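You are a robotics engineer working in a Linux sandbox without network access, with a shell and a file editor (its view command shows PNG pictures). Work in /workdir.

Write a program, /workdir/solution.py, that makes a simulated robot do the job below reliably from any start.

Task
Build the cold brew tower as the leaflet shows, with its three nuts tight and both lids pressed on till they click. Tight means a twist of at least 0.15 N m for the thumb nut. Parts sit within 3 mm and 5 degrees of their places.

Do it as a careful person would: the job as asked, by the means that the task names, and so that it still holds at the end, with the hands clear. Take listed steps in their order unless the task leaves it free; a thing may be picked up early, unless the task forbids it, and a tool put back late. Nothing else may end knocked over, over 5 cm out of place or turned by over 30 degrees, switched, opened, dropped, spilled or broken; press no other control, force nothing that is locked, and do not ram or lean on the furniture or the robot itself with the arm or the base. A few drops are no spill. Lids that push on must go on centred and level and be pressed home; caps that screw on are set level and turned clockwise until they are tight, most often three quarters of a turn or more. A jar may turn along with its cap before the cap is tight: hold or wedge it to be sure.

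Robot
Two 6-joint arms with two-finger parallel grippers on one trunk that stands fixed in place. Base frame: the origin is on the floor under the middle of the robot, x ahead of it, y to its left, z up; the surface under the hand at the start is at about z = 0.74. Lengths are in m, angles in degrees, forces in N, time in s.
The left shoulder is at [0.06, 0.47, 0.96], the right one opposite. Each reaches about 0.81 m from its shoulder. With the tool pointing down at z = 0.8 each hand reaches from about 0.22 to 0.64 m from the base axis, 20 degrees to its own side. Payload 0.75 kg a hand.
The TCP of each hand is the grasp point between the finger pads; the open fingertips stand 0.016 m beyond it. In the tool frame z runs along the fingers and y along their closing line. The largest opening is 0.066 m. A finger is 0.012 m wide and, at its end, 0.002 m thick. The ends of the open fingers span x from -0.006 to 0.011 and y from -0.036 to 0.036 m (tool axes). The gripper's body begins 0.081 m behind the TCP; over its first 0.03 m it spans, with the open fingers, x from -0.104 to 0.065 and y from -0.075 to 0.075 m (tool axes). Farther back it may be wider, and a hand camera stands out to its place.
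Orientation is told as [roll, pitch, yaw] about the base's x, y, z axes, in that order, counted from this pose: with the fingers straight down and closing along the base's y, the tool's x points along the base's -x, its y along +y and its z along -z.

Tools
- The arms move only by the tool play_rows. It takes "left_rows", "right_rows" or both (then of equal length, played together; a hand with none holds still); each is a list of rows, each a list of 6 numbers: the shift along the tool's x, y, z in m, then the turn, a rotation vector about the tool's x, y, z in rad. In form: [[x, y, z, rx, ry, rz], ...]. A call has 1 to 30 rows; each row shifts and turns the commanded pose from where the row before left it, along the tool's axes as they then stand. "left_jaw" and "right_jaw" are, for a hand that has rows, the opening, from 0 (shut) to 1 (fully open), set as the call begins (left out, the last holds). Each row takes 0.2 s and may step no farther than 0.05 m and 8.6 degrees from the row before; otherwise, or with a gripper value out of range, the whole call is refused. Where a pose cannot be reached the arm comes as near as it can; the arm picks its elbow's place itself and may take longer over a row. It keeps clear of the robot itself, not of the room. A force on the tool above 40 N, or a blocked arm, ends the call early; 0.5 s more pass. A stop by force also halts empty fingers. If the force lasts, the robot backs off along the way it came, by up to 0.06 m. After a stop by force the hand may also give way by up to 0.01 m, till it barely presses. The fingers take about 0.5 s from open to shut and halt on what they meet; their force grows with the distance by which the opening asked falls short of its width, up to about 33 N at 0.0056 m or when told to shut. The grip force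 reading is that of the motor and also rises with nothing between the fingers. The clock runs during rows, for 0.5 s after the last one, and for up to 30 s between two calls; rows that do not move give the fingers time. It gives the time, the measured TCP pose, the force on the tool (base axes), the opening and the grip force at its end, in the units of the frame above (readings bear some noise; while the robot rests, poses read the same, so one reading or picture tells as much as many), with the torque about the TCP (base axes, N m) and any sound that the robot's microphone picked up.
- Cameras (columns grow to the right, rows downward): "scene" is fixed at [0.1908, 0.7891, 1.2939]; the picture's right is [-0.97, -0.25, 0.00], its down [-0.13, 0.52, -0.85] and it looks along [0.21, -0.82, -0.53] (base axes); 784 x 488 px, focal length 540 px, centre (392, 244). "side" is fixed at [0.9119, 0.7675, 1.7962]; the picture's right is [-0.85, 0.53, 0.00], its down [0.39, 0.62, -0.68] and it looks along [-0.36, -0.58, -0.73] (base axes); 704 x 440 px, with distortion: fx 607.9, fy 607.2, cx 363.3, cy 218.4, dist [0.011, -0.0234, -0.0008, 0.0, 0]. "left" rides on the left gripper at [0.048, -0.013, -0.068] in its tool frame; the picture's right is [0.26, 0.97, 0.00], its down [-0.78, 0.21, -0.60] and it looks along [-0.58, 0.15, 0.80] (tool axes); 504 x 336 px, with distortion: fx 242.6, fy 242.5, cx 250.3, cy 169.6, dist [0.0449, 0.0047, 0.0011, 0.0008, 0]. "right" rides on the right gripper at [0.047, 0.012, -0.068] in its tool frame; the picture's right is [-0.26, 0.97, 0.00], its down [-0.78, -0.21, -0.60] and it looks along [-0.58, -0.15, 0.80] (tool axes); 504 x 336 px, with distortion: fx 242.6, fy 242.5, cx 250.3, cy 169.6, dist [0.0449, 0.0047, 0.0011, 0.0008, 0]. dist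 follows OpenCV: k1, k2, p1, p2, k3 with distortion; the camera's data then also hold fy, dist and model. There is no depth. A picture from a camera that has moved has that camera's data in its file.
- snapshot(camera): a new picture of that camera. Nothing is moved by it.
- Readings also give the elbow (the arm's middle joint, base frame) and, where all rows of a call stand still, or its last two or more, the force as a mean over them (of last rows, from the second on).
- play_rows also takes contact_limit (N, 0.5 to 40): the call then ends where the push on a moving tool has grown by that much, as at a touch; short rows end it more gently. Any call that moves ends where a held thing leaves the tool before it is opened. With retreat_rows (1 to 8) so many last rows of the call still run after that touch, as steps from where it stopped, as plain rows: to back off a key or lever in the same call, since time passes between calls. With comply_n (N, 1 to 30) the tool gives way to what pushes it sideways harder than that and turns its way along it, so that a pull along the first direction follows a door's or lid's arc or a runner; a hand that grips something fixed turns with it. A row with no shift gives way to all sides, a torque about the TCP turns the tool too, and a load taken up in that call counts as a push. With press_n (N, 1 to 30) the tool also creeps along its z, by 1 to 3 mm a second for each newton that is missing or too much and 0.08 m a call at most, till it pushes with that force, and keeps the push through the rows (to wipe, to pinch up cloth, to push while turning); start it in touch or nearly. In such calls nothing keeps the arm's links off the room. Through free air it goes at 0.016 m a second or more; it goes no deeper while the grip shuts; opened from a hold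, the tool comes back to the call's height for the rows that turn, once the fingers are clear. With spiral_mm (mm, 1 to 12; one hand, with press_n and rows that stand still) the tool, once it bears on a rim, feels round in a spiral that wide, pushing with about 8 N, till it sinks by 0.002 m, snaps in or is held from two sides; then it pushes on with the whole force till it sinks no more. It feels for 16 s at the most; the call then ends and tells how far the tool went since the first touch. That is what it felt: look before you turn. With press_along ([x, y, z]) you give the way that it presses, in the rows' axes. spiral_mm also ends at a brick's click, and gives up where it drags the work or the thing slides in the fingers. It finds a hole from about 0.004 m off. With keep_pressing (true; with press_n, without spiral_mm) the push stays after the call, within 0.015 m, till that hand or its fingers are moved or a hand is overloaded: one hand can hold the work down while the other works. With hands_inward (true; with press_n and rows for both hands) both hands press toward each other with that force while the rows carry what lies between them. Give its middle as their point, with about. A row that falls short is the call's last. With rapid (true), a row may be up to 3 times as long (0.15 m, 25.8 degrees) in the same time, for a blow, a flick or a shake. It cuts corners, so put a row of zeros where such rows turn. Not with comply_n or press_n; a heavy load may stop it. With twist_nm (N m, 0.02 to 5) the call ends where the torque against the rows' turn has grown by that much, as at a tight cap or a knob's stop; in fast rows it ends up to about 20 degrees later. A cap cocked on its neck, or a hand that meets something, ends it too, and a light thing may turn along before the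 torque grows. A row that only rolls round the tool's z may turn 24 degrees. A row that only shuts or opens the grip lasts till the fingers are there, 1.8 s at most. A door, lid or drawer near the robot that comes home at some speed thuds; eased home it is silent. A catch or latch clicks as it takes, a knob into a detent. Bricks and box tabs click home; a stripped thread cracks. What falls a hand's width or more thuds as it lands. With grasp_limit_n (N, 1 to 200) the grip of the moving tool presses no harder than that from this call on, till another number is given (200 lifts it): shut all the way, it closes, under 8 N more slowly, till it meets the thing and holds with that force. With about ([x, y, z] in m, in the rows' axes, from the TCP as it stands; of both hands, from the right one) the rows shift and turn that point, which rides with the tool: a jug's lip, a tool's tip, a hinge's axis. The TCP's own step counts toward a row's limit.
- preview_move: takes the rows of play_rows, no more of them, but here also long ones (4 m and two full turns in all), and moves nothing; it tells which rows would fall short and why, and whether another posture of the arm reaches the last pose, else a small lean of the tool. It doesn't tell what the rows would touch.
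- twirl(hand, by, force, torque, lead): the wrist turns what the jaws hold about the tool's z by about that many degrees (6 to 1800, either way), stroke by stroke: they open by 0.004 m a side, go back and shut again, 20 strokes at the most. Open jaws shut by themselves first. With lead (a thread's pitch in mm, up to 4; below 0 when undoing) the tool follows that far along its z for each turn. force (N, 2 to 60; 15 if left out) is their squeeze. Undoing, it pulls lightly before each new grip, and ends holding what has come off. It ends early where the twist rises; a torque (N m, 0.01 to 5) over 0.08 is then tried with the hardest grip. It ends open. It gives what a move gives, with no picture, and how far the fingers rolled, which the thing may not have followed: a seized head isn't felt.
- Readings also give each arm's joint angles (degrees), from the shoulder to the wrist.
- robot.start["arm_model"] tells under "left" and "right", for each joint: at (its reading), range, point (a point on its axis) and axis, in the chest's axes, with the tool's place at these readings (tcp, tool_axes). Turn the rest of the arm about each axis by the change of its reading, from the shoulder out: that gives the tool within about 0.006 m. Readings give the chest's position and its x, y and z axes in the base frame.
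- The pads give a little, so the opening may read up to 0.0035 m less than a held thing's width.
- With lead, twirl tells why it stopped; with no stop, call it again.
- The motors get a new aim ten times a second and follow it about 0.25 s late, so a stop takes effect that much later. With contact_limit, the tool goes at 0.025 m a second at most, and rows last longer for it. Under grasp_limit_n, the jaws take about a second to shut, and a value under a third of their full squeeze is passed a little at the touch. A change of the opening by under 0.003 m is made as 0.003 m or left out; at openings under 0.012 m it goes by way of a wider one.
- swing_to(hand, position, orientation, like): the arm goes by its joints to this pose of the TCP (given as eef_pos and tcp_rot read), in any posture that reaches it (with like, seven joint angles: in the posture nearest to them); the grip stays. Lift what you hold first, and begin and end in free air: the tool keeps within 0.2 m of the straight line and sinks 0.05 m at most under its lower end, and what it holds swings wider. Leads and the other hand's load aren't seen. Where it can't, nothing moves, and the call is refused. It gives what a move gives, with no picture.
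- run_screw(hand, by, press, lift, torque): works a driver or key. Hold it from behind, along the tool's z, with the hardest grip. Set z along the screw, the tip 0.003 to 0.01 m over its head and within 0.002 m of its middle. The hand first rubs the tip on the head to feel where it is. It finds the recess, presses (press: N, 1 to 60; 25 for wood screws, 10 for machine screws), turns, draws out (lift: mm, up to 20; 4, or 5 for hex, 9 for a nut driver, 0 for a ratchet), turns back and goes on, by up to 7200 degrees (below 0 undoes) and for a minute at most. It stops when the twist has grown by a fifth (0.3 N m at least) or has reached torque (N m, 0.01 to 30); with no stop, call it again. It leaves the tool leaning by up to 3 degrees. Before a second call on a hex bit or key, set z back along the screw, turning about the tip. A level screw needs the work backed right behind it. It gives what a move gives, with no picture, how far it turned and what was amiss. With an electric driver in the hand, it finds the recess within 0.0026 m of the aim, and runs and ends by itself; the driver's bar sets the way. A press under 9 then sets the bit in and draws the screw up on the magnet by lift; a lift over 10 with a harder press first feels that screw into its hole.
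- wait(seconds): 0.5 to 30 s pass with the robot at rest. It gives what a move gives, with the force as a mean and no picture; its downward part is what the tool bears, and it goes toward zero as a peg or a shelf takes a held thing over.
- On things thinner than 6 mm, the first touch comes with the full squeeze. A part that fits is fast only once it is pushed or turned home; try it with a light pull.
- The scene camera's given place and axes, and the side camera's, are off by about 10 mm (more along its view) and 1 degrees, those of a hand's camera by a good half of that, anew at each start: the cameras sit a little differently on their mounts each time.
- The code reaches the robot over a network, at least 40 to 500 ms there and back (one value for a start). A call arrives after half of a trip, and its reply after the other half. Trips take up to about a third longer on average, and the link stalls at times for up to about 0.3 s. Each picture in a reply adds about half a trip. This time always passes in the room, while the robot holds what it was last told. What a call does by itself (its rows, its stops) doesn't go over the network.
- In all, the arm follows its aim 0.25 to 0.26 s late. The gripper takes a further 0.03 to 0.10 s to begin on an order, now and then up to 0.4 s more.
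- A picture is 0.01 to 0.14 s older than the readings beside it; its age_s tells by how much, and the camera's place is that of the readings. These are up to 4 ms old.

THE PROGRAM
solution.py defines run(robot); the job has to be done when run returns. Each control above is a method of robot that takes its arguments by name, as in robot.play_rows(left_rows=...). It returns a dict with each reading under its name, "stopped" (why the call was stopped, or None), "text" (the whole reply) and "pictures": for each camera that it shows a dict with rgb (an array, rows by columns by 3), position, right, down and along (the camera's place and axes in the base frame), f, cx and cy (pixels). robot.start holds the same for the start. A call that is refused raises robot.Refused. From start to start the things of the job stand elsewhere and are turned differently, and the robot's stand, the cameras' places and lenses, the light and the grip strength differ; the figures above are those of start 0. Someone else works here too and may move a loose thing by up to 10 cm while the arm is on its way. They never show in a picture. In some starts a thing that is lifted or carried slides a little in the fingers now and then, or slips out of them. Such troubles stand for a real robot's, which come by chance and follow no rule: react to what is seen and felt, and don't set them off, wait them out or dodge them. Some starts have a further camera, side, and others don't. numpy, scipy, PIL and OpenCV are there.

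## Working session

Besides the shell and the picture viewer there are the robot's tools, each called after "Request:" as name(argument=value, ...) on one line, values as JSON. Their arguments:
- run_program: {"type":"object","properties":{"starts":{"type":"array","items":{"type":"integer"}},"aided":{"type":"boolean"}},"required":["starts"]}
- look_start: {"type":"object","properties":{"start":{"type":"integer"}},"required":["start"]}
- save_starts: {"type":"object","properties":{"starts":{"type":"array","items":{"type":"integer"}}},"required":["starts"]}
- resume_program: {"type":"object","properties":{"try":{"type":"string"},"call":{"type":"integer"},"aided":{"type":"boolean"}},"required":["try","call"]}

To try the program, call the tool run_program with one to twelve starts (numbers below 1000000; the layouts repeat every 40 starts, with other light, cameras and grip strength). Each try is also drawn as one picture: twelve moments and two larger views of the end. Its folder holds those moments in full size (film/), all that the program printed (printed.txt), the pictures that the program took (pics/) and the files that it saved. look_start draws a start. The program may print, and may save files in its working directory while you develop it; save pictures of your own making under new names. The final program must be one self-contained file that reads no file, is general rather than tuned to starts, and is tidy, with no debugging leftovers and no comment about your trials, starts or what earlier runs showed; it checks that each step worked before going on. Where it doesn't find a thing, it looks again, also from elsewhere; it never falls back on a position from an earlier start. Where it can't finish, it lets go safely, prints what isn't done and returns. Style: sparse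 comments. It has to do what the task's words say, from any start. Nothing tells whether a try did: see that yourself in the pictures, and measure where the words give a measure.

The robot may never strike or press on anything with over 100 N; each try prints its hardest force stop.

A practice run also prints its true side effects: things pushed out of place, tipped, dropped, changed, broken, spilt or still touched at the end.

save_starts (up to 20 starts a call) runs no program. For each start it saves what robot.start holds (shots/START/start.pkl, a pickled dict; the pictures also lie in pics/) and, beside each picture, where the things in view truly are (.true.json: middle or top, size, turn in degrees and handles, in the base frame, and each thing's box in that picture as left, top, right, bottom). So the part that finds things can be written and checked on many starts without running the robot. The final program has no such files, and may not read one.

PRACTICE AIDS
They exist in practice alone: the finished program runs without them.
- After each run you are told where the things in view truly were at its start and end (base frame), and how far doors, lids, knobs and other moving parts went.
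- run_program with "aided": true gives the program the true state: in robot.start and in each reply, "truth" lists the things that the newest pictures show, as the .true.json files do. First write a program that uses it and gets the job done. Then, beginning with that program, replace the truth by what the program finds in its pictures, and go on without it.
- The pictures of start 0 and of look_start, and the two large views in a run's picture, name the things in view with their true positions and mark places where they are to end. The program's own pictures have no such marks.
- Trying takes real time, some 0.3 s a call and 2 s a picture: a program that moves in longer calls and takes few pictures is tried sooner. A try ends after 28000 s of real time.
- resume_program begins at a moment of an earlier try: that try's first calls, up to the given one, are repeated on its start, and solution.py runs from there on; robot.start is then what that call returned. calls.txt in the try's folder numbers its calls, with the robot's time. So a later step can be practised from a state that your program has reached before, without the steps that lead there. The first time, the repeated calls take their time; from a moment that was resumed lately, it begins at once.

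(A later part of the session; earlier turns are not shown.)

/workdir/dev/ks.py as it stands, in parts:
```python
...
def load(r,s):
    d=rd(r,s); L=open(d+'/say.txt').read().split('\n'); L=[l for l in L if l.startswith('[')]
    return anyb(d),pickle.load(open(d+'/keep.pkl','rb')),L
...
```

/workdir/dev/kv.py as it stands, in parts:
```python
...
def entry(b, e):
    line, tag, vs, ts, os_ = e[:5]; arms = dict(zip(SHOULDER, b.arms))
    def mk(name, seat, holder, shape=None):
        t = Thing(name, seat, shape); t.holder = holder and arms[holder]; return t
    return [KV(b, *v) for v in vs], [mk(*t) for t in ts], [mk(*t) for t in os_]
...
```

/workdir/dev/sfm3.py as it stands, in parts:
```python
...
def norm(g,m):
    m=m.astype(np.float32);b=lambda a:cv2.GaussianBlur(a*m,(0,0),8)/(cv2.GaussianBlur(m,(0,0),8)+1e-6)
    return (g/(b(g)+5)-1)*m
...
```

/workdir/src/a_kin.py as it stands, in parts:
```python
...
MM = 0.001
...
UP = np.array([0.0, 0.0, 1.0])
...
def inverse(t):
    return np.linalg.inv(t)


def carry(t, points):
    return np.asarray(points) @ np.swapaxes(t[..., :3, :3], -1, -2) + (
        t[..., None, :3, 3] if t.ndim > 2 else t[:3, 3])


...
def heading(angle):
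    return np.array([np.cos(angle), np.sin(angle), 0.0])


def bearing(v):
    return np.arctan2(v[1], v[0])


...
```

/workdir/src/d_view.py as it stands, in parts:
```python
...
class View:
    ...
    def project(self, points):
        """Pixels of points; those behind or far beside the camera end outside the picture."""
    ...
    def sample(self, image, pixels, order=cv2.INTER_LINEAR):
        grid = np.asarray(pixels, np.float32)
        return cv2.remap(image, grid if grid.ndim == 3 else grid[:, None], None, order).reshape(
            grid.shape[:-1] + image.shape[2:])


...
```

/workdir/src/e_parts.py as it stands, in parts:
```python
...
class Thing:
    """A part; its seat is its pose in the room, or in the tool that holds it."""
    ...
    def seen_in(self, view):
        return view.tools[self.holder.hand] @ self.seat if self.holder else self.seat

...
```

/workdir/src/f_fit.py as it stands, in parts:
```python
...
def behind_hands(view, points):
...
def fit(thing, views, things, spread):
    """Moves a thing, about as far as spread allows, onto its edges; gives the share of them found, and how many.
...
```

```bash
cd /workdir; sed -n 271,530p src/k_tower.py
```

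```text
    def placed(self, step):
        """The part of a step, if it already sits in its place."""
        for part in self.loose(step.name):
            if self.astray_by(part, step)[0] < 0.012 and (self.sits(self.nearest_arm(part.place), part, step) or self.snapped()):
                return part

    def add(self, step):
        part = self.placed(step)
        if not part:
            arm = self.fetch(step.name, self.target(step))
            part = arm.load
            self.insert(arm, step)
            self.lower(arm, step)
            self.let_go(arm, self.start_thread(arm, part) if step.name == "nut" else ())
            if not self.sits(arm, part, step):
                raise Trouble(f"the {part.name} isn't in its place")
        self.built.append(part)

    def pushes(self, step):
        """The ways to push the coaster home between two rods: mark, arm, direction from the base, first and last pose."""
        base = self.built[0]
        for arm, tilt, gap in itertools.product(self.arms, np.radians([45, 52]), np.radians([60, 180, 300])):
            seat = touching(arm, tilt, np.array([-2, 0, 16]) * MM) @ frame(None, [0.025, 0, -0.014])
            end = frame(turn(2, gap + np.pi), step.place) @ inverse(seat)
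            start, space = shifted(end, 0.063 * heading(gap)), self.space(arm, self.loose("coaster"), width=0.016, other=False)
            mark = min(way_down(space, base.pose @ end, 0).mark, way_down(space, base.pose @ start, 0.07).mark)
            yield mark, arm, heading(gap), start, end

    def push(self, arm, start, end):
        base = self.built[0]
        self.park(arm.partner)
        arm.jaws(0.016)
        self.travel(arm, joints(arm.hand, shifted(base.pose @ start, 0.05 * UP)))
        self.confirm_tower([arm.look()])
        arm.line(base.pose @ start)
        arm.settle(base.pose @ start, 0.8 * MM, 3)
        arm.way_out = (inverse(end) @ start)[:3, 3]
        arm.line(base.pose @ end, 0.025)
        self.back_out(arm)
        arm.line(shifted(arm.pose, 0.05 * UP))

    def lay_coaster(self, step):
        """The open hand doesn't pass between the rods, so the coaster is set on the plate and pushed into its recess."""
        self.stand()
        coaster = next((part for part in self.loose("coaster") if not part.astray and self.astray_by(part, step)[0] < 0.065), None)
        if not coaster:
            side = max(self.pushes(step), key=lambda push: push[0] + 0.3 * (push[1] is self.right))[2]
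            beside = Step("coaster", "base", 0.048 * side + 0.02 * UP, 0)
            arm = self.fetch("coaster", self.target(beside))
            coaster = arm.load
            self.insert(arm, beside)
            self.let_go(arm)
        for _ in range(3):
            off = carry(inverse(self.target(step)), coaster.place)
            _, arm, _, start, end = max(self.pushes(step), key=lambda push: (
                push[0] > 0.25, round(push[2] @ off, 6), push[0] + 0.3 * (push[1] is self.right)))
            self.push(arm, start, end)
            coaster.seat = self.target(step)
            if self.sits(arm, coaster, step):
                return self.built.append(coaster)
            if coaster.astray:
                break
        raise Trouble("the coaster isn't in its place")

    def press(self, step):
        """Presses a lid home with the fingertips, harder and harder till it snaps."""
        lid, ways = self.built[-1], []
        top = lid.pose @ frame(None, lid.shape.height * UP)
        for arm, tilt in itertools.product(self.arms, np.radians([0, 9, 11, 13, 20, 30, 45, 60])):
            space = self.space(arm, [lid], width=0.022, other=False)
            way = best_way(space, top, touching(arm, tilt, FINGERTIP), self.rise_over(top[:3, 3]))
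            ways.append((min(way.mark, 0.5) + 0.5 * np.cos(tilt) + 0.05 * way.mark, way, arm))
        _, way, arm = max(ways, key=lambda entry: entry[0])
        say('press', arm.hand, round(way.mark, 2), round(np.degrees(np.arccos(-way.tool[2, 2]))))  #D
        self.park(arm.partner)
        arm.jaws(0.022)
        self.travel(arm, way.path[0])
        arm.line(shifted(way.tool, 0.008 * UP))
        arm.settle(shifted(way.tool, 0.005 * UP), 0.8 * MM, 4)
        for force in range(3, 37, 3):
            arm.bear(shifted(way.tool, -MM * UP), FINGERTIP + arm.fingers, force)
            say('force', force, (carry(arm.pose, FINGERTIP) - carry(way.tool, FINGERTIP)) * 1000, arm.force, arm.heard)  #D
            if self.snapped() or norm(arm.force) > 34:
                break
        arm.line(shifted(way.tool, 0.01 * UP), 0.03)
        self.get_clear(arm)

    def close(self, step):
        self.add(step)
        try:
            if not self.snapped():
                self.press(step)
        finally:
            lid = self.built.pop()
        if not self.snapped():
            raise Trouble(f"the {lid.name} doesn't snap on")
        self.built.append(lid)

    def swing_round(self, arm, tool, axis, way, space, most):
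        """The joints' path as far as the tool can go round an upright axis, one way or the other."""
        path, back = [joints(arm.hand, tool, arm.q if arm.load else None)], shifted(tool, -axis)
        while path[0] is not None and 5 * len(path) <= most:
            q = joints(arm.hand, shifted(frame(turn(2, way * 5 * DEG * len(path))) @ back, axis), path[-1])
            if q is None or comfort(q[None]) < 0.4 or len(path) % 3 == 0 and space.clearance(q) < 0.008:
                break
            path.append(q)
        return path

    def start_thread(self, arm, nut):
        """Turns a nut that was just set on; gives the way back."""
        space = self.space(arm, self.built, load=False)
        tool = shifted(aligned(arm.pose, nut, frame(None, nut.place)), -1.5 * MM * UP)
        path = self.swing_round(arm, tool, nut.place, -1, space, 120)
        say('start thread', 5 * len(path) - 5)  #D
        arm.follow(path, 0.12)
        return path[::-1]

    def stroke_for(self, nut):
        """The arm that can turn a nut farthest, and its tool's poses through a stroke, as seen from the nut."""
        options = []
        for arm, tilt in itertools.product(self.arms, np.radians([0, 4, 8, 12, 16, 22, 30, 40])):
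            tool = frame(turn(2, bearing(nut.place - SHOULDER[arm.hand]))) @ inverse(seat_in(arm, GRIPS["nut"][0], tilt))
            space = self.space(arm, self.built, width=0.04, other=False)
            back, on = (5 * len(self.swing_round(arm, shifted(tool, nut.place), nut.place, way, space, 105)) - 10 for way in (1, -1))
            angles = np.radians(np.arange(back, -on - 1, -5))
            options.append((back + on - 3 * tilt / DEG if min(back, on) >= 0 else -999, arm,
                            frame(turn(2, angles), np.outer(angles - back * DEG, UP) * PITCH / (2 * np.pi)) @ tool))
        mark, arm, stroke = max(options, key=lambda option: option[0])
        if len(stroke) < 8:
            raise Trouble("no way to turn the nut")
        return arm, stroke

    def twist(self, arm, nut, stroke):
        """One stroke with the hardest grip; tells whether it was ended by the nut's resistance."""
        arm.settle(shifted(stroke[0], nut.place), 1.2 * MM, 1, PAD)
        arm.jaws(0)
        if abs(arm.width - GRIPS["nut"][0].width) > 4 * MM:
            raise Trouble("the nut wasn't caught")
        stopped = False
        try:
            arm.follow(trace(arm.hand, shifted(stroke, nut.place - 0.5 * MM * UP), arm.q), rest=0, twist_nm=TIGHT)
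        except Halted as halt:
            stopped = "torque" in str(halt)
            if "force" in str(halt) and not stopped:
                raise
        say('turn', round(np.degrees(apart(arm.pose, stroke[0])[1])), 'of', 5 * len(stroke) - 5, stopped, 'h', round((nut.place[2] - self.built[0].place[2]) * 1000, 1), 'tz', round(-arm.torque @ arm.pose[:3, 2], 3), round(arm.width * 1000, 1), arm.force, arm.heard)  #D
        arm.jaws(0.04)
        return stopped

    def keep_track(self, nut, view, slack):
        """Measures a nut on its rod; the tower is taken to have moved only as far as the slack doesn't explain."""
        was = nut.seat
        if fit(nut, [view], self.things, np.repeat([2 * MM, 0], 3))[0] < 0.4:
            nut.seat = was
            raise Trouble("the nut can't be made out")
        aside = (nut.place - was[:3, 3]) * [1, 1, 0]
        say('nut seen', aside * 1000)  #D
        nut.seat = shifted(nut.seat, -aside)
        for part in self.built:
            part.seat = shifted(part.seat, aside * max(0, 1 - slack / (norm(aside) + 1e-9)))

    def screw(self, step):
        """Turns a nut down in strokes, while the other hand holds a post, till it resists twice running."""
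        nut, base, grip = self.built[-1], self.built[0], grips(0, 70, 18, 36, 15, range(55, 81, 5))[0]
        arm, stroke = self.stroke_for(nut)
        helper, middle, stops = arm.partner, len(stroke) // 2, 0

        def swing_to(index):
            here = np.argmin([apart(arm.pose, pose)[1] for pose in stroke])
            arm.follow(trace(arm.hand, shifted(stroke[spaced(here, index, 1).round().astype(int)], nut.place), arm.q))

        self.park(arm)
        posts = [post for post in POSTS if norm((post - step.place)[:2]) > 0.01]
        mark, tools = max((self.ways_to_post(helper, grip, base.seat[None], post) for post in posts), key=lambda way: way[0])
        say('screw', arm.hand, round(np.degrees(np.arccos(-stroke[0][2, 2]))), 5 * len(stroke), 'hold', round(mark, 2))  #D
        if mark < 0.1:
            raise Trouble("no way to hold the tower")
        self.hold_post(helper, grip, tools[0])
        arm.jaws(0.04)
        self.travel(arm, joints(arm.hand, shifted(stroke[middle], nut.place + 0.03 * UP)))
        arm.line(shifted(stroke[middle], nut.place), 0.04)
        for strokes in range(2 + 9 * 72 // len(stroke)):
            swing_to(0)
            self.keep_track(nut, arm.look(), 2 * MM * bool(strokes))
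            stops = (stops + 1) * self.twist(arm, nut, stroke)
            if stops == 2:
                break
        swing_to(middle)
        self.get_clear(arm)
        self.leave_post(helper, grip)
        self.find_tower()
        if not self.sits(arm, nut, step._replace(place=step.place - NUT_TRAVEL * UP), 2 * MM) or stops < 2:
            raise Trouble("the nut doesn't get tight")

    def recover(self):
        """Frees and empties the hands."""
        self.unseen = []
        for arm in self.arms:
            if not arm.load and arm.width < 0.03:
                arm.jaws(arm.width + 0.016)
            self.get_clear(arm)
        for arm in self.arms:
            if not arm.load:
                self.park(arm)
        for arm in self.arms:
            if arm.load:
                self.regard(arm, [arm.look()])
                self.set_down(arm, self.places_for(arm.load))

    def persist(self, action, *arguments):
        """Does something, and after a mishap sets things right and does it again."""
        for attempt in range(7):
            try:
                if attempt:
                    self.recover()
                    if self.built:
                        self.find_tower()
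                return action(*arguments)
            except Exception as error:
                say('TROUBLE', repr(error) if isinstance(error, Trouble) else _tb.format_exc())  #D
                trouble = error
        raise Trouble(trouble)

    def carry_out(self, step):
        for arm in self.arms:
            arm.heard = ""
        self.persist({"coaster": self.lay_coaster, "brown lid": self.close, "pale lid": self.close}.get(step.name, self.add), step)
        if step.name == "nut":
            self.persist(self.screw, step)

    def finish(self):
        for _ in range(3):
            try:
                self.recover()
                for arm in self.arms:
                    self.park(arm)
                return
            except Exception as error:
                print(f"While clearing the hands: {error}")


def run(robot):
    builder, steps = Builder(robot), list(LEAFLET)
    try:
        builder.wake()
        builder.persist(builder.calibrate)
        builder.persist(builder.prepare)
        while steps:
            checkpoint(builder, str(len(LEAFLET) - len(steps))); say('=====', steps[0].name)  #D
            builder.carry_out(steps[0])
            steps.pop(0)
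        print("The tower is built.")
    except Exception as error:
        print(f"Stopped: {error}. Not done: {', '.join(step.name for step in steps)}.")
    builder.finish()
```

```bash
cd /workdir; for f in dev/harness.py dev/mk.sh dev/full.py dev/r1.py dev/r2.py dev/ed.py dev/lib.py dev/kv.py dev/ks.py dev/lg.sh dev/tr.py dev/fake1.py dev/fake2.py; do echo "#### $f"; cat $f; done
```

```text
#### dev/harness.py


# ================================================================ DEV HARNESS (not in the final program)
import sys as _sys, types as _types, pickle as _pickle, time as _time, traceback as _tb, os as _os
np.set_printoptions(precision=2, suppress=True, linewidth=200)
_mod = _sys.modules.setdefault('sol', _types.ModuleType('sol'))
def _register():
    for _k, _v in list(globals().items()):
        if isinstance(_v, type) and _v.__module__ in (globals().get('__name__'), 'builtins', 'sol') and _k[0] != '_' and _v.__name__ == _k:
            try: _v.__module__ = 'sol'; setattr(_mod, _k, _v)
            except TypeError: pass
class Rec:
    def __init__(s, robot):
        s.r = robot; s.start = robot.start; s.Refused = getattr(robot, 'Refused', Exception); s.n = 0; s.log = []; s.t = robot.start.get('time', 0); s.truth = robot.start.get('truth')
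    def __getattr__(s, name):
        if name.startswith('__'): raise AttributeError(name)
        f = getattr(s.r, name)
        def call(**kw):
            s.n += 1
            try: o = f(**kw)
            except Exception as e:
                say('REFUSED', name, repr(e)[:300]); raise
            s.t = o.get('time', s.t)
            if 'truth' in o: s.truth = o['truth']
            s.log.append((s.n, name, kw, {k: v for k, v in o.items() if k not in ('pictures', 'text')}))
            odd = {k: v for k, v in o.items() if v is not None and name != 'snapshot' and k not in ('text', 'time', 'pictures', 'truth', 'taken', 'taken ', 'chest position', 'chest axes', 'stops so far', 'truth') and not k.startswith(('left_', 'right_')) and 'joints allow' not in k}
            if odd: say('ODD', name, str(odd)[:260])
            return o
        return call
    def __reduce__(s): return (type(None), ())
MAX_TROUBLE, MAX_REAL, T0 = 6, 9000, _time.time()
REC = None; LINES = []; KEEP = []
def say(*a):
    LINES.append(f"[{REC.n if REC else 0} {REC.t if REC else 0:.0f} {_time.time() - T0:.0f}] " + ' '.join(str(x) for x in a))
    if REC and a and a[0] == 'TROUBLE' and sum(' TROUBLE ' in l for l in LINES) > MAX_TROUBLE or REC and _time.time() - T0 > MAX_REAL and a[0] != 'real' and not str(a[0]).startswith('Traceback'): raise KeyboardInterrupt('dev cap')
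    if not REC: print(LINES[-1])
    elif len(LINES) % 10 == 0: open('say.txt', 'w').write('\n'.join(LINES) + '\n')
def save(name, obj):
    _register(); _pickle.dump(obj, open(name + '.pkl', 'wb'))
def harnessed(fn):
    def run(robot):
        global REC
        REC = Rec(robot); t = _time.time()
        try: fn(REC)
        except BaseException: say(_tb.format_exc()); print(_tb.format_exc()[-300:])
        finally:
            say('real', round(_time.time() - t), 'cpu', round(_time.process_time()))
            open('say.txt', 'w').write('\n'.join(LINES) + '\n'); save('calls', REC.log); save('keep', KEEP); print(LINES[-1])
    return run
def keep(tag, views, things, b):
    if not things or not views: return
    KEEP.append((len(LINES), tag, [(v.arm.hand, _png(v), v.pose, v.tools, v.widths) for v in views],
                 [(t.name, t.seat, t.holder and t.holder.hand, t.shape if t.name == 'tower' else None) for t in things],
                 [(t.name, t.seat, t.holder and t.holder.hand) for t in b.things if t not in things], REC and REC.truth))
def restore(robot, path, n=0):
    _register()
    b = _pickle.load(open(path, 'rb')); robot.n = getattr(b, 'call_no', n)
    for a in b.arms: a.robot = robot; a.__dict__.setdefault('way_out', None)
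    for t in b.things: t.shape = SHAPES[t.name]
    return b
def checkpoint(b, name):
    b.call_no = REC.n; say('CHECKPOINT', name); save('cp_' + name, b)
    open('say.txt', 'w').write('\n'.join(LINES) + '\n')
def dump_stock(b, views, spots):
    for v in views: v.__dict__.pop('tones', None)
    if b.built: save(f'stock{REC.n}', (b, views, spots, REC.truth))
def start_no(): return int(_os.getcwd().split('start')[-1])
def _png(v):
    if not hasattr(v, 'png'): v.png = cv2.imencode('.jpg', v.rgb, [cv2.IMWRITE_JPEG_QUALITY, 97, cv2.IMWRITE_JPEG_SAMPLING_FACTOR, cv2.IMWRITE_JPEG_SAMPLING_FACTOR_444])[1]
    return v.png
#### dev/mk.sh
#!/bin/sh
cd /workdir; (cat src/*.py dev/harness.py; for f in "$@"; do cat dev/$f; done) > solution.py; python3 -m py_compile solution.py
#### dev/full.py
run = harnessed(run)
#### dev/r1.py
def steps_from(path, indices):
    def go(robot):
        b = restore(robot, path)
        for a in b.arms: a.read(robot.start)
        try:
            for i in indices:
                checkpoint(b, str(i)); say('=====', LEAFLET[i].name)
                b.carry_out(LEAFLET[i])
            checkpoint(b, 'end')
        except Exception as e: say('STOPPED', repr(e))
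        b.finish()
    return harnessed(go)
#### dev/r2.py
run = steps_from('/workdir/runs/021_start4/cp_13.pkl', [13])
#### dev/ed.py
def sub(p,*pairs):
    if isinstance(pairs[0],str): pairs=list(zip(pairs[::2],pairs[1::2]))
    p='/workdir/src/'+p;s=open(p).read()
    for a,b in pairs:
        assert s.count(a)==1,(s.count(a),a)
        s=s.replace(a,b)
    open(p,'w').write(s)
def between(p,a,b,new):
    p='/workdir/src/'+p;s=open(p).read();i=s.index(a);j=s.index(b,i) if b else len(s)
    open(p,'w').write(s[:i]+new+s[j:])
#### dev/lib.py
import glob,sys,types,pickle,json,time
_m=sys.modules.setdefault('sol',types.ModuleType('sol'))
for _f in sorted(glob.glob('/workdir/src/*.py'))+['/workdir/dev/harness.py']: exec(compile(open(_f).read(),_f,'exec'),_m.__dict__)
globals().update({k:v for k,v in _m.__dict__.items() if not k.startswith('__')})
sol=_m;_m._register()
sys.path.insert(0,'/workdir/dev')
from mont import mont,gam
def rundir(n): return glob.glob(f'/workdir/runs/{int(n):03d}_*')[0]
def ld(n,name): return pickle.load(open(f'{rundir(n)}/{name}.pkl','rb'))
def upright(v,g=.7): return gam(np.ascontiguousarray(v.rgb[::-1,::-1,::-1]),g)
def ld(n,name,s=None): return pickle.load(open(glob.glob(f'/workdir/runs/{int(n):03d}_start{"*" if s is None else s}')[0]+f'/{name}.pkl','rb'))
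def overlay(v,things,around=None,size=320,zoom=None,others=None,g=1):
    c=around if around is not None else things[0];T=c.seen_in(v);px=v.project(carry(T,c.shape.skin));px=np.clip(px,0,[503,335]);lo,hi=px.min(0),px.max(0)
    S=max(hi-lo)*1.15+10 if zoom is None else zoom;k=size/S;o=(lo+hi)/2-S/2
    im=cv2.warpAffine(np.clip(v.tones,0,255).astype(np.uint8)[...,::-1],np.array([[k,0,-o[0]*k],[0,k,-o[1]*k]]),(size,size),flags=cv2.INTER_CUBIC)
    for t,col in zip(things,itertools.cycle([(0,255,0),(255,0,255),(0,255,255)])):
        P,_=outline(t,v,others or things)
        for p in (v.project(carry(t.seen_in(v),P))-o)*k: cv2.circle(im,(int(p[0]*8),int(p[1]*8)),6,col,-1,cv2.LINE_AA,3)
    return np.ascontiguousarray(im[::-1,::-1])
#### dev/kv.py
# kv.py RUN [start] idx...   : shows KEEP entries with overlays
from lib import *
class KV(View):
    def __init__(s, b, hand, png, pose, tools, widths):
        arm = dict(zip(SHOULDER, b.arms))[hand]; p = arm.lens
        s.arm, s.rgb = arm, cv2.imdecode(png, 1)
        s.focal = np.array([p["f"], p.get("fy", p["f"])]); s.centre = np.array([p["cx"], p["cy"]]); s.bend = np.asarray(p.get("dist", np.zeros(5)), float)
        s.pose, s.eye, s.tools, s.widths = pose, pose[:3, 3], tools, widths
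def rd(n, s=None): return glob.glob(f'/workdir/runs/{int(n):03d}_start{"*" if s is None else s}')[0]
def anyb(d):
    c = sorted(glob.glob(d + '/cp_*.pkl')) + glob.glob(d + '/last.pkl') + [f'/workdir/dev/b{d.split("start")[-1]}.pkl']
    return pickle.load(open(c[0], 'rb'))
def entry(b, e):
    line, tag, vs, ts, os_ = e[:5]; arms = dict(zip(SHOULDER, b.arms))
    def mk(name, seat, holder, shape=None):
        t = Thing(name, seat, shape); t.holder = holder and arms[holder]; return t
    return [KV(b, *v) for v in vs], [mk(*t) for t in ts], [mk(*t) for t in os_]
if __name__ == '__main__':
    a = sys.argv[1].split(':'); d = rd(*a); b = anyb(d); K = pickle.load(open(d + '/keep.pkl', 'rb'))
    if len(sys.argv) == 2:
        print(' | '.join(f'{i} {e[1]} {e[3][0][0]} L{e[0]}' for i, e in enumerate(K))); sys.exit()
    opts = dict(x.split('=') for x in sys.argv[2:] if '=' in x); ims = []; labs = []
    for x in sys.argv[2:]:
        if '=' in x: continue
        i, *j = x.split('.'); V, T, O = entry(b, K[int(i)])
        for k, v in enumerate(V):
            if j and str(k) not in j[0]: continue
            ims.append(upright(v) if 'full' in opts else overlay(v, [] if 'bare' in opts else T, T[0], size=int(opts.get('size', 300)), zoom=float(opts['zoom']) if 'zoom' in opts else None, others=T + O))
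            labs.append(f'{i}.{k} {K[int(i)][1]} {v.arm.hand[0]}')
    mont(ims, int(opts.get('cols', min(len(ims), 2 if 'full' in opts else 4))), '/workdir/pics/m.png', labs)
#### dev/ks.py
# ks.py RUN:START:CALL[:tag[:views]] ... [opts]  : shows the KEEP entries made at those calls
from kv import *
import functools
@functools.cache
def load(r,s):
    d=rd(r,s); L=open(d+'/say.txt').read().split('\n'); L=[l for l in L if l.startswith('[')]
    return anyb(d),pickle.load(open(d+'/keep.pkl','rb')),L
def at(r,s,call,tag=None):
    b,K,L=load(r,s); return [(b,e) for e in K if L[e[0]-1].startswith(f'[{call} ') and (not tag or e[1]==tag)]
if __name__=='__main__':
    opts=dict(x.split('=') for x in sys.argv[1:] if '=' in x); ims=[];labs=[]
    for x in sys.argv[1:]:
        if '=' in x: continue
        r,s,call,*rest=x.split(':'); tag=rest[0] if rest else None
        for b,e in at(r,s,call,tag)[:1 if tag else None]:
            V,T,O=entry(b,e)
            for k,v in enumerate(V):
                if len(rest)>1 and str(k) not in rest[1]: continue
                if 'full' in opts:
                    im=np.ascontiguousarray(gam(np.ascontiguousarray(v.rgb[...,::-1]),.7))
                    if 'bare' not in opts:
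                        for t,col in zip(T,itertools.cycle([(0,255,0),(255,0,255)])):
                            for p in v.project(carry(t.seen_in(v),outline(t,v,T+O)[0])): cv2.circle(im,(int(p[0]*8),int(p[1]*8)),5,col,-1,cv2.LINE_AA,3)
                    ims.append(np.ascontiguousarray(im[::-1,::-1]))
                else: ims.append(overlay(v,[] if 'bare' in opts else T,T[0],size=int(opts.get('size',300)),zoom=float(opts['zoom']) if 'zoom' in opts else None,others=T+O))
                labs.append(f'{s}:{call}.{k} {e[1]} {v.arm.hand[0]}')
    mont(ims,int(opts.get('cols',min(len(ims),3 if 'full' in opts else 4))),'/workdir/pics/m.png',labs)
#### dev/lg.sh
#!/bin/sh
# lg.sh RUN START from to [width]
sed 's/np.float64//g; s/array//g' /workdir/runs/0$1_start$2/say.txt | awk -v a=$3 -v b=$4 '/^\[/{n=substr($1,2)+0} {if (n>=a && n<=b) print}' | sed -E 's/^\[([0-9]+) [0-9]+ [0-9]+\]/\1/; s/  +/ /g' | cut -c1-${5:-150}
#### dev/tr.py
# tr.py RUN:START a b [names]: calls with forces and truth of named things
from lib import *
from kv import rd
d=rd(*sys.argv[1].split(':')); C=pickle.load(open(d+'/calls.pkl','rb'))
a,b=int(sys.argv[2]),int(sys.argv[3]); names=sys.argv[4:]
last={}
for n,name,kw,o in C:
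    if a<=n<=b:
        s=f"{n} {o.get('time',0):.0f} {name[:5]} "
        if name=='play_rows':
            h='left' if 'left_rows' in kw else 'right'
            s+=f"{h[0]} r{len(kw[h+'_rows'])} j{kw.get(h+'_jaw','')!s:.4} pos {np.array(o[h+'_eef_pos'])*1000} q {np.delete(o[h+'_joint angles'],2).round()} F {o[h+'_wrist_force']} w {o[h+'_grip_width']} {str(o['stopped'] or '')[:60]}"
        if name=='snapshot': s+=kw['camera']
        for t in o.get('truth') or []:
            if any(x in t['name'] for x in names):
                p=np.array(t['centre'])*1000
                if all(norm(p-x)>0.4 for x in last.setdefault(t['name'],[])[-30:]): s+=f"\n      {t['name']} {p} yaw {t['yaw']} tilt {t['tilt']}"; last[t['name']].append(p)
        print(s)
#### dev/fake1.py
from fake0 import *
class Fake1(Fake):
    turns=0
    def play_rows(s,**kw):
        for h in SHOULDER:
            if h+'_jaw' in kw:
                s.w[h]=kw[h+'_jaw']*.066 or s.next
        o=super().play_rows(**kw)
        if 'twist_nm' in kw:
            s.turns+=1
            if s.turns>3: o['stopped']='stopped: the torque grew'
        return o
    def reply(s):
        o=super().reply();o['heard']=s.snap
        for h in SHOULDER: o[h+'_wrist_torque']=[0,0,.07]
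        return o
    snap=''
def fake(s):
    f=Fake1(s);f.next=.006;R=sol.REC=sol.Rec(f);b=sol.restore(R,f'/workdir/dev/b{s}.pkl')
    for t in b.things: t.astray=False
    for a in b.arms: f.q[a.hand]=a.reading-lag(a.hand,a.reading)[0]
    f.snapshot=lambda camera:{'pictures':{camera:dict(f.start['pictures'][camera],position=[9,9,9])}}
    sol.fit=lambda *a,**k:(.8,200);sol.likeness=lambda *a,**k:1.;sol.keep=lambda *a:0;sol.save=lambda *a:0
    l0=sol.lag;sol.lag=lambda h,q:(l0(h,q)[0],0*l0(h,q)[1])
    t0=sol.Hands.take;h0=sol.Builder.hold_post;p0=sol.Builder.press;c0=sol.Builder.carry_out
    def take(self,arm,thing,grip,*a): f.next=grip.width;return t0(self,arm,thing,grip,*a)
    def hold(self,arm,grip,*a): f.next=grip.width;h0(self,arm,grip,*a);f.next=.024 if grip.width>.01 else .006;f.turns=0
    def press(self,*a): f.snap='snap';p0(self,*a);f.snap=''
    sol.Hands.take=take;sol.Builder.hold_post=hold;sol.Builder.press=press
    def say(*a):
        if a[0] in SHOW: print(f'[{R.n} {f.t:.0f} {time.process_time():.0f}]',*a,flush=True)
    sol.say=say
    return b
SHOW=('plan','slide','stand','press','TROUBLE','screw','relay','start thread','set down','turn')
if __name__=='__main__':
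    b=fake(int(sys.argv[1]))
    for st in LEAFLET: b.carry_out(st)
    b.finish()
#### dev/fake2.py
from fake1 import *
b=fake(int(sys.argv[1]));n=int(sys.argv[2]);b.stand()
for st in LEAFLET[:n]:
    t=[t for t in b.things if t.name==st.name and t not in b.built][0];t.seat=b.target(st);b.built.append(t)
for st in LEAFLET[n:]: b.carry_out(st)
b.finish()
```

```bash
cd /workdir; for s in 53 54 55 56 57 58 59 60 61 62; do echo "== $s $(grep -c . runs/024_start$s/say.txt) $(grep '=====' runs/024_start$s/say.txt | tail -1)"; grep TROUBLE runs/024_start$s/say.txt | cut -c1-120; done; dev/lg.sh 24 60 0 2000 110 | grep -n -A28 '===== nut' | head -70
```

```text
== 53 474 [1020 1897 1944] ===== shelf
[260 534 575] TROUBLE Trouble('the brown lid has moved')
[581 1134 1155] TROUBLE Trouble("the tower isn't where it was")
[648 1251 1280] TROUBLE Trouble("the tower isn't where it was")
[1054 1967 2000] TROUBLE Trouble("the tower isn't where it was")
[1057 1975 2006] TROUBLE Trouble('no place to set the shelf down')
[1058 1975 2007] TROUBLE Trouble('no place to set the shelf down')
[1059 1975 2008] TROUBLE Trouble('no place to set the shelf down')
    say('TROUBLE', repr(error) if isinstance(error, Trouble) else _tb.format_exc())  #D
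    if REC and a and a[0] == 'TROUBLE' and sum(' TROUBLE ' in l for l in LINES) > MAX_TROUBLE or REC and _time.time() - 
== 54 306 [656 1175 1241] ===== shelf
[684 1241 1311] TROUBLE Trouble("the tower isn't where it was")
[686 1247 1318] TROUBLE Trouble('no place to set the shelf down')
[687 1247 1319] TROUBLE Trouble('no place to set the shelf down')
[688 1247 1320] TROUBLE Trouble('no place to set the shelf down')
[689 1247 1322] TROUBLE Trouble('no place to set the shelf down')
[690 1247 1323] TROUBLE Trouble('no place to set the shelf down')
[691 1247 1324] TROUBLE Trouble('no place to set the shelf down')
    say('TROUBLE', repr(error) if isinstance(error, Trouble) else _tb.format_exc())  #D
    if REC and a and a[0] == 'TROUBLE' and sum(' TROUBLE ' in l for l in LINES) > MAX_TROUBLE or REC and _time.time() - 
== 55 738 [1363 3058 4197] ===== nut
[616 1395 1383] TROUBLE Trouble("the tower isn't where it was")
[1108 2442 2427] TROUBLE Trouble("the tower isn't where it was")
[1391 3128 4258] TROUBLE Trouble('no way to bring the nut in')
[1552 3536 4890] TROUBLE Trouble('no way to hold the tower')
[1559 3564 4913] TROUBLE Trouble('no way to hold the tower')
[1569 3600 4935] TROUBLE Trouble('no way to hold the tower')
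[1575 3622 4952] TROUBLE Trouble('no way to hold the tower')
    say('TROUBLE', repr(error) if isinstance(error, Trouble) else _tb.format_exc())  #D
    if REC and a and a[0] == 'TROUBLE' and sum(' TROUBLE ' in l for l in LINES) > MAX_TROUBLE or REC and _time.time() - 
== 56 383 [797 1501 1550] ===== shelf
[408 781 853] TROUBLE Trouble('the brown lid has moved')
[456 872 926] TROUBLE Trouble("the brown lid wasn't caught")
[479 922 965] TROUBLE Halted('the brown lid has slipped from the fingers')
[675 1276 1312] TROUBLE Trouble("the tower isn't where it was")
[891 1651 1763] TROUBLE Halted('the shelf has slipped from the fingers')
[982 1821 1885] TROUBLE Trouble('the shelf is nowhere to be seen')
[1072 1992 2029] TROUBLE Trouble('the shelf is nowhere to be seen')
    say('TROUBLE', repr(error) if isinstance(error, Trouble) else _tb.format_exc())  #D
    if REC and a and a[0] == 'TROUBLE' and sum(' TROUBLE ' in l for l in LINES) > MAX_TROUBLE or REC and _time.time() - 
== 57 111 [93 155 244] ===== coaster
[199 399 451] TROUBLE Trouble("the coaster isn't in its place")
[285 575 573] TROUBLE Trouble('the coaster is nowhere to be seen')
[366 734 696] TROUBLE Trouble('the coaster is nowhere to be seen')
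[444 892 810] TROUBLE Trouble('the coaster is nowhere to be seen')
[524 1049 926] TROUBLE Trouble('the coaster is nowhere to be seen')
[609 1211 1039] TROUBLE Trouble('the coaster is nowhere to be seen')
[686 1361 1156] TROUBLE Trouble('the coaster is nowhere to be seen')
    say('TROUBLE', repr(error) if isinstance(error, Trouble) else _tb.format_exc())  #D
    if REC and a and a[0] == 'TROUBLE' and sum(' TROUBLE ' in l for l in LINES) > MAX_TROUBLE or REC and _time.time() - 
== 58 301 [533 1027 1137] ===== sleeve
[123 240 348] TROUBLE Trouble('no free way for the left arm')
[608 1142 1268] TROUBLE Trouble("the sleeve isn't in its place")
[695 1300 1403] TROUBLE Trouble('the sleeve is nowhere to be seen')
[787 1476 1535] TROUBLE Trouble('the sleeve is nowhere to be seen')
[874 1636 1658] TROUBLE Trouble('the sleeve is nowhere to be seen')
[970 1816 1795] TROUBLE Trouble('the sleeve is nowhere to be seen')
[1062 1990 1914] TROUBLE Trouble('the sleeve is nowhere to be seen')
    say('TROUBLE', repr(error) if isinstance(error, Trouble) else _tb.format_exc())  #D
    if REC and a and a[0] == 'TROUBLE' and sum(' TROUBLE ' in l for l in LINES) > MAX_TROUBLE or REC and _time.time() - 
== 59 348 [688 1460 1516] ===== shelf
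[464 981 1044] TROUBLE Trouble("the tower isn't where it was")
[513 1086 1141] TROUBLE Trouble("the tower isn't where it was")
[608 1273 1343] TROUBLE Trouble("the tower isn't where it was")
[616 1301 1362] TROUBLE Trouble("the tower isn't where it was")
[622 1320 1379] TROUBLE Trouble("the tower isn't where it was")
[728 1542 1627] TROUBLE Trouble("the tower isn't where it was")
[767 1626 1696] TROUBLE Halted('the shelf has slipped from the fingers')
    say('TROUBLE', repr(error) if isinstance(error, Trouble) else _tb.format_exc())  #D
    if REC and a and a[0] == 'TROUBLE' and sum(' TROUBLE ' in l for l in LINES) > MAX_TROUBLE or REC and _time.time() - 
== 60 821 [1944 4210 7756] ===== needle
[549 1185 1202] TROUBLE Trouble("the tower isn't where it was")
[606 1301 1318] TROUBLE Trouble("the tower isn't where it was")
[1016 2098 2102] TROUBLE Trouble("the tower isn't where it was")
[1467 3056 4524] TROUBLE Trouble("the tower isn't where it was")
[1786 3871 7406] TROUBLE Trouble("the tower isn't where it was")
[1923 4152 7696] TROUBLE Trouble("the tower isn't where it was")
== 61 697 [1196 2630 3469] ===== nut
[498 1121 1110] TROUBLE Halted('the shelf has slipped from the fingers')
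[537 1208 1184] TROUBLE Halted('the shelf has slipped from the fingers')
[579 1303 1272] TROUBLE Halted('the shelf has slipped from the fingers')
[1323 2943 4121] TROUBLE Traceback (most recent call last):
[1344 2990 4161] TROUBLE Traceback (most recent call last):
[1365 3040 4206] TROUBLE Traceback (most recent call last):
[1388 3096 4253] TROUBLE Traceback (most recent call last):
    say('TROUBLE', repr(error) if isinstance(error, Trouble) else _tb.format_exc())  #D
    if REC and a and a[0] == 'TROUBLE' and sum(' TROUBLE ' in l for l in LINES) > MAX_TROUBLE or REC and _time.time() - 
== 62 215 [411 925 968] ===== sleeve
[450 996 1038] TROUBLE Trouble("the tower isn't where it was")
[544 1180 1188] TROUBLE Trouble('the sleeve is nowhere to be seen')
[618 1332 1312] TROUBLE Trouble('the sleeve is nowhere to be seen')
[693 1488 1437] TROUBLE Trouble('the sleeve is nowhere to be seen')
[768 1644 1550] TROUBLE Trouble('the sleeve is nowhere to be seen')
[843 1798 1665] TROUBLE Trouble('the sleeve is nowhere to be seen')
[919 1956 1781] TROUBLE Trouble('the sleeve is nowhere to be seen')
    say('TROUBLE', repr(error) if isinstance(error, Trouble) else _tb.format_exc())  #D
    if REC and a and a[0] == 'TROUBLE' and sum(' TROUBLE ' in l for l in LINES) > MAX_TROUBLE or REC and _time.time() - 
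494:1160 ===== nut
495-1168 inspect nut 1.19 [-0.68 -1.01 0.41] [536.53 136.41 742.85]
496-1168 plan nut left 1.07 (0.0, 20, ([-32., 49., 74., -11., 40., 29.]))
497-1172 last look 0.96 70 0.97 [-0.15 0.04 0.01]
498-1179 grip 24.1 [-0.34 0.36 -2.29]
499-1181 in hand 1 0.9 48 pad [-0.71 1.16 -0.55] foot [-0.6 1.07 -0.58] [-0.23 -0.81 0.1 ] 24.1
500-1181 bring 0.82 [[-54.0, 42.0, 37.0, 2.0, 82.0, -8.0], [-54.0, 41.0, 43.0, 2.0, 78.0, -8.0]]
501-1184 in hand 1 0.87 47 pad [-0.25 0.07 0.08] foot [-0.28 0.08 0.09] [ 0.1 0.18 -0.04] 24.1
502-1193 in hand 1 0.87 47 pad [-0.11 0.13 0.1 ] foot [-0.14 0.16 0.11] [ 0.05 0.21 -0.02] 24.1
503-1193 tower 0.7 353 [ 1.44 -0.14 0.67] [0.12 0.01 0.17] 0.65 [('l', (3.0)), ('r', (0.6)), ('r', (0.2))]
504-1193 mate 0.67 24 [ 0.06 0.04 -0.12]
505-1193 against 0.75 36 [ 0.4 -0.51 1.16] [-0.08 0.04 0.03]
506-1193 off [-1.75 -1.1 18.48] 0.3 0.77
507-1197 probed [-0.1 -0.12 7.87] [-0.61 -0.13 -4.13] [ 6.6 -9.4 1.2]
508-1203 in hand 1 0.83 45 pad [-0.53 0.98 -0.27] foot [-0.38 0.84 -0.33] [-0.2 -1.23 0.1 ] 23.8
509-1203 tower 0.66 301 [ 1.55 -2.15 1.13] [-0.08 -0.06 1.05] 0.56 [('l', (2.3)), ('r', (0.3)), ('r', (0.5))]
510-1203 mate 0.0 0 [0. 0. 0.]
511-1203 against 0.7 30 [ 2.98 -0.52 1.4 ] [-0.08 0.38 0.02]
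512-1203 in? [ 1.22 -4.29 0.93]
513-1204 lower -2 [0.64 1.98 0.68] [-6.3 7.9 -0.9]
514-1204 start thread 50
515-1214 tower 0.74 177 [1.65 1.08 0.43] [0.03 0.02 0.33] 0.59 [('r', (2.0)), ('l', (1.0))]
516-1214 CHECK nut 0.88 87 [-0.56 0.65 -0.78] [-0.83 0.87]
517-1215 screw right 16 120 hold 0.96
518-1220 tower 0.68 409 [0.29 0.36 0.6 ] [ 0.15 -0.25 -0.41] 0.47 [('l', (0.1))]
519-1222 post left 17.0
520-1227 nut seen [ 3.1 -1.59 0. ]
521-1230 turn 115 of 115 False h 233.2 tz 0.118 23.5 [0. 2.1 5.7] 
522-1233 nut seen [ 0.52 -0.14 -0. ]
--
577:1383 ===== nut
578-1390 inspect nut 1.01 [ 0.19 -1.22 -0.19] [533.3 190.66 742.42]
579-1390 plan nut left 1.26 (0.0, 0, ([ -30., 53., 63., 0., 64., -144.]))
580-1395 last look 0.95 72 1.12 [0.14 0.56 0.4 ]
581-1402 grip 23.8 [ 0.65 -0.76 0.61]
582-1404 in hand 1 0.93 62 pad [ 0.14 -0.24 0.7 ] foot [-0.07 0.04 0.7 ] [-0.44 -1.78 0. ] 23.8
583-1404 bring 1.26 [[-57.0, 39.0, 38.0, -1.0, 104.0, -39.0], [-57.0, 38.0, 46.0, -1.0, 97.0, -39.0]]
584-1407 in hand 1 0.9 60 pad [ 0.13 -0.09 0.14] foot [ 0.15 -0.15 0.14] [-0.04 0.36 0. ] 23.8
585-1409 tower 0.72 289 [-0.89 0.74 -0.52] [-0.07 0.15 -0.77] 0.3 [('l', (1.4)), ('r', (2.4))]
586-1420 in hand 1 0.87 58 pad [ 0.04 -0.02 0.09] foot [ 0.04 -0.03 0.09] [-0.04 0.05 -0. ] 23.8
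587-1420 tower 0.72 571 [-0.75 0.27 1.59] [0.06 0.23 2.16] 0.48 [('l', (2.7)), ('r', (0.9)), ('r', (1.3))]
588-1420 mate 0.71 24 [-0.66 0.02 -0.07]
589-1420 against 0.78 47 [-0.22 -0.36 2.19] [-0.06 0.23 -0. ]
590-1420 off [ 3.28 1.94 18. ] 0.0 1.26
591-1425 probed [0.23 0.32 6.88] [-1.8 0.24 -2.88] [ 4.9 -6.9 3.3]
592-1430 in hand 1 0.73 51 pad [ 0.39 -0.69 0.62] foot [ 0.15 -0.2 0.58] [-0.14 -3.11 0.01] 23.8
593-1430 tower 0.66 490 [-0.47 -0.48 1.84] [-0.02 0.16 0.01] 0.59 [('l', (2.5)), ('r', (0.8)), ('r', (0.3))]
594-1430 mate 0.0 0 [0. 0. 0.]
595-1430 against 0.69 40 [ 0.92 -0.72 0.57] [-0.02 -0.15 0. ]
596-1430 in? [ 0.95 -3.64 3.69]
597-1436 in hand 1 0.78 55 pad [ 0.16 -0.05 0.38] foot [0.08 0.22 0.37] [ 0.26 -1.68 0.02] 23.8
598-1436 tower 0.71 569 [ 0.55 -0.83 0.81] [-0.07 0.13 0.22] 0.68 [('l', (2.4)), ('r', (0.4)), ('r', (1.1))]
599-1436 mate 0.65 22 [ 0.12 -0.06 -0.03]
600-1436 against 0.71 40 [ 0.64 -0.23 0.65] [ 0.08 -0.01 0.01]
601-1436 off [-0.23 -0.6 14.7 ] 5.3 0.81
602-1444 probed [-0.99 0.76 6.57] [-2.18 0.61 -4.41] [ 0.5 -2.7 -0.8]
603-1450 in hand 1 0.76 54 pad [-0. 0.08 -0.05] foot [ 0.01 0.01 -0.04] [-0.08 0.4 -0.01] 23.8
604-1450 tower 0.71 509 [ 0.85 -0.43 0.25] [-0.04 -0.05 1.41] 0.62 [('l', (2.2)), ('r', (1.1)), ('r', (0.3))]
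605-1450 mate 0.0 0 [0. 0. 0.]
--
653:1575 ===== nut
654-1584 inspect nut 1.06 [ 0.13 -0.46 -0.47] [529.45 354.58 742.66]
655-1584 plan nut left 1.18 (0.0, 20, ([ -20., 50., 70., 15., 74., -140.]))
656-1590 last look 0.99 72 1.06 [0.27 0.15 0.15]
657-1594 grip 24.1 [ 0.43 0.21 -0.28]
658-1596 in hand 1 0.86 46 pad [ 0.22 -0.27 0.07] foot [ 0.14 -0.21 0.06] [-0.25 -0.44 0.09] 24.1
659-1596 bring 1.09 [[-63.0, 43.0, 35.0, 1.0, 83.0, -4.0], [-63.0, 41.0, 43.0, 1.0, 77.0, -4.0]]
660-1599 in hand 1 0.8 42 pad [ 0.13 -0.1 0.2 ] foot [0.05 0.01 0.18] [-0.1 -0.74 0.04] 24.1
661-1601 tower 0.68 344 [-0.32 0.63 0.65] [ 0.06 -0.07 1.68] 0.26 [('l', (1.4)), ('r', (1.2))]
662-1610 in hand 1 0.76 40 pad [ 0.08 -0.07 0.07] foot [ 0.08 -0.09 0.07] [-0.05 0.07 0.02] 24.1
```

```bash
cd /workdir/dev; export OMP_NUM_THREADS=1; python3 ks.py 24:60:1193:gauge 24:60:1420:gauge 24:60:1214:check bare=1 zoom=70 size=330 cols=4
```

```text
(no output)
```

View /workdir/pics/m.png

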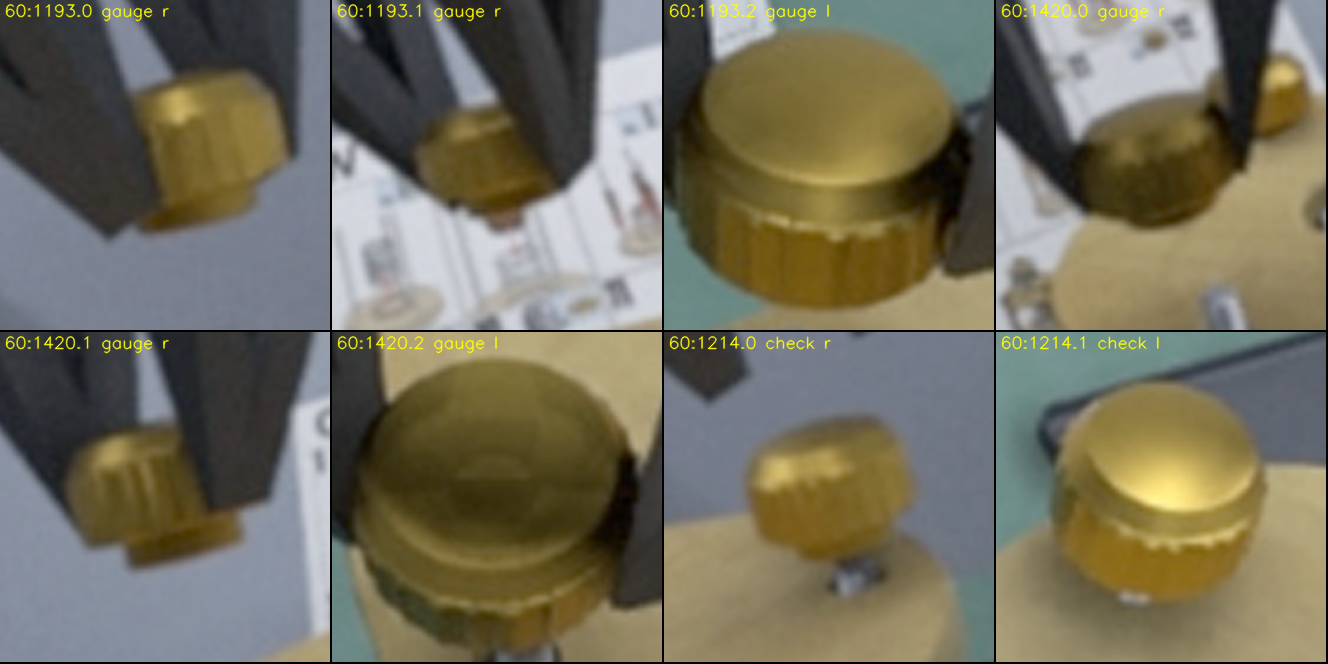

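```bash
cd /workdir/dev; export OMP_NUM_THREADS=1; cat > n1.py <<'E'
from ks import *
import matplotlib; matplotlib.use('Agg')
S=[]
for s in (55,60,61):
    b,K,L=load('24',str(s))
    for e in K:
        if e[3][0][0]=='nut' and e[1] in ('gauge','check','hand'):
            V,T,O=entry(b,e)
            for v in V:
                t=T[0]; was=t.seat
                sh,c=fit(t,[v],T+O,np.array([.7*MM]*3+[0,0,0]))
                if sh>.7 and c>14: S.append((v,Thing('nut',t.seen_in(v)),T[1:]+O))
                t.seat=was
print(len(S))
R=np.arange(5,14.1,.25);Z=np.arange(-2,20.1,.25)
acc=np.zeros((len(Z),len(R)));n=acc.copy()
for v,t,O in S:
    eye=carry(inverse(t.pose),v.eye); az=bearing(eye); el=np.degrees(np.arctan2(eye[2],norm(eye[:2])))
    if el>25: continue
    gx=cv2.Sobel(v.tones,-1,1,0,scale=1/8);gy=cv2.Sobel(v.tones,-1,0,1,scale=1/8)
    for side in (1,-1):
        P=R[None,:,None]*MM*heading(az+side*np.pi/2)+Z[:,None,None]*MM*UP
        W=carry(t.pose,P.reshape(-1,3)); px=v.project(W)
        g=np.sqrt((v.sample(gx,px,cv2.INTER_CUBIC)**2+v.sample(gy,px,cv2.INTER_CUBIC)**2).sum(1)); ok=~behind_hands(v,W)
        col=v.sample(v.rgb.astype(np.float32),px); y=np.log((col[:,0]+5)/(col[:,2]+5))>.45
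        acc+=(y*ok).reshape(acc.shape);n+=ok.reshape(acc.shape)
A=acc/(n+1e-9)
for i in range(len(Z)-1,-1,-2):
    row=A[i]; print(Z[i], int(n[i].mean()), ' '.join(f'{int(9.9*x)}' for x in row))
print(R)
E
python3 n1.py 2>&1 | tail -50
```

```text
Traceback (most recent call last):
  File "/workdir/dev/n1.py", line 2, in <module>
    import matplotlib; matplotlib.use('Agg')
    ^^^^^^^^^^^^^^^^^
ModuleNotFoundError: No module named 'matplotlib'
```

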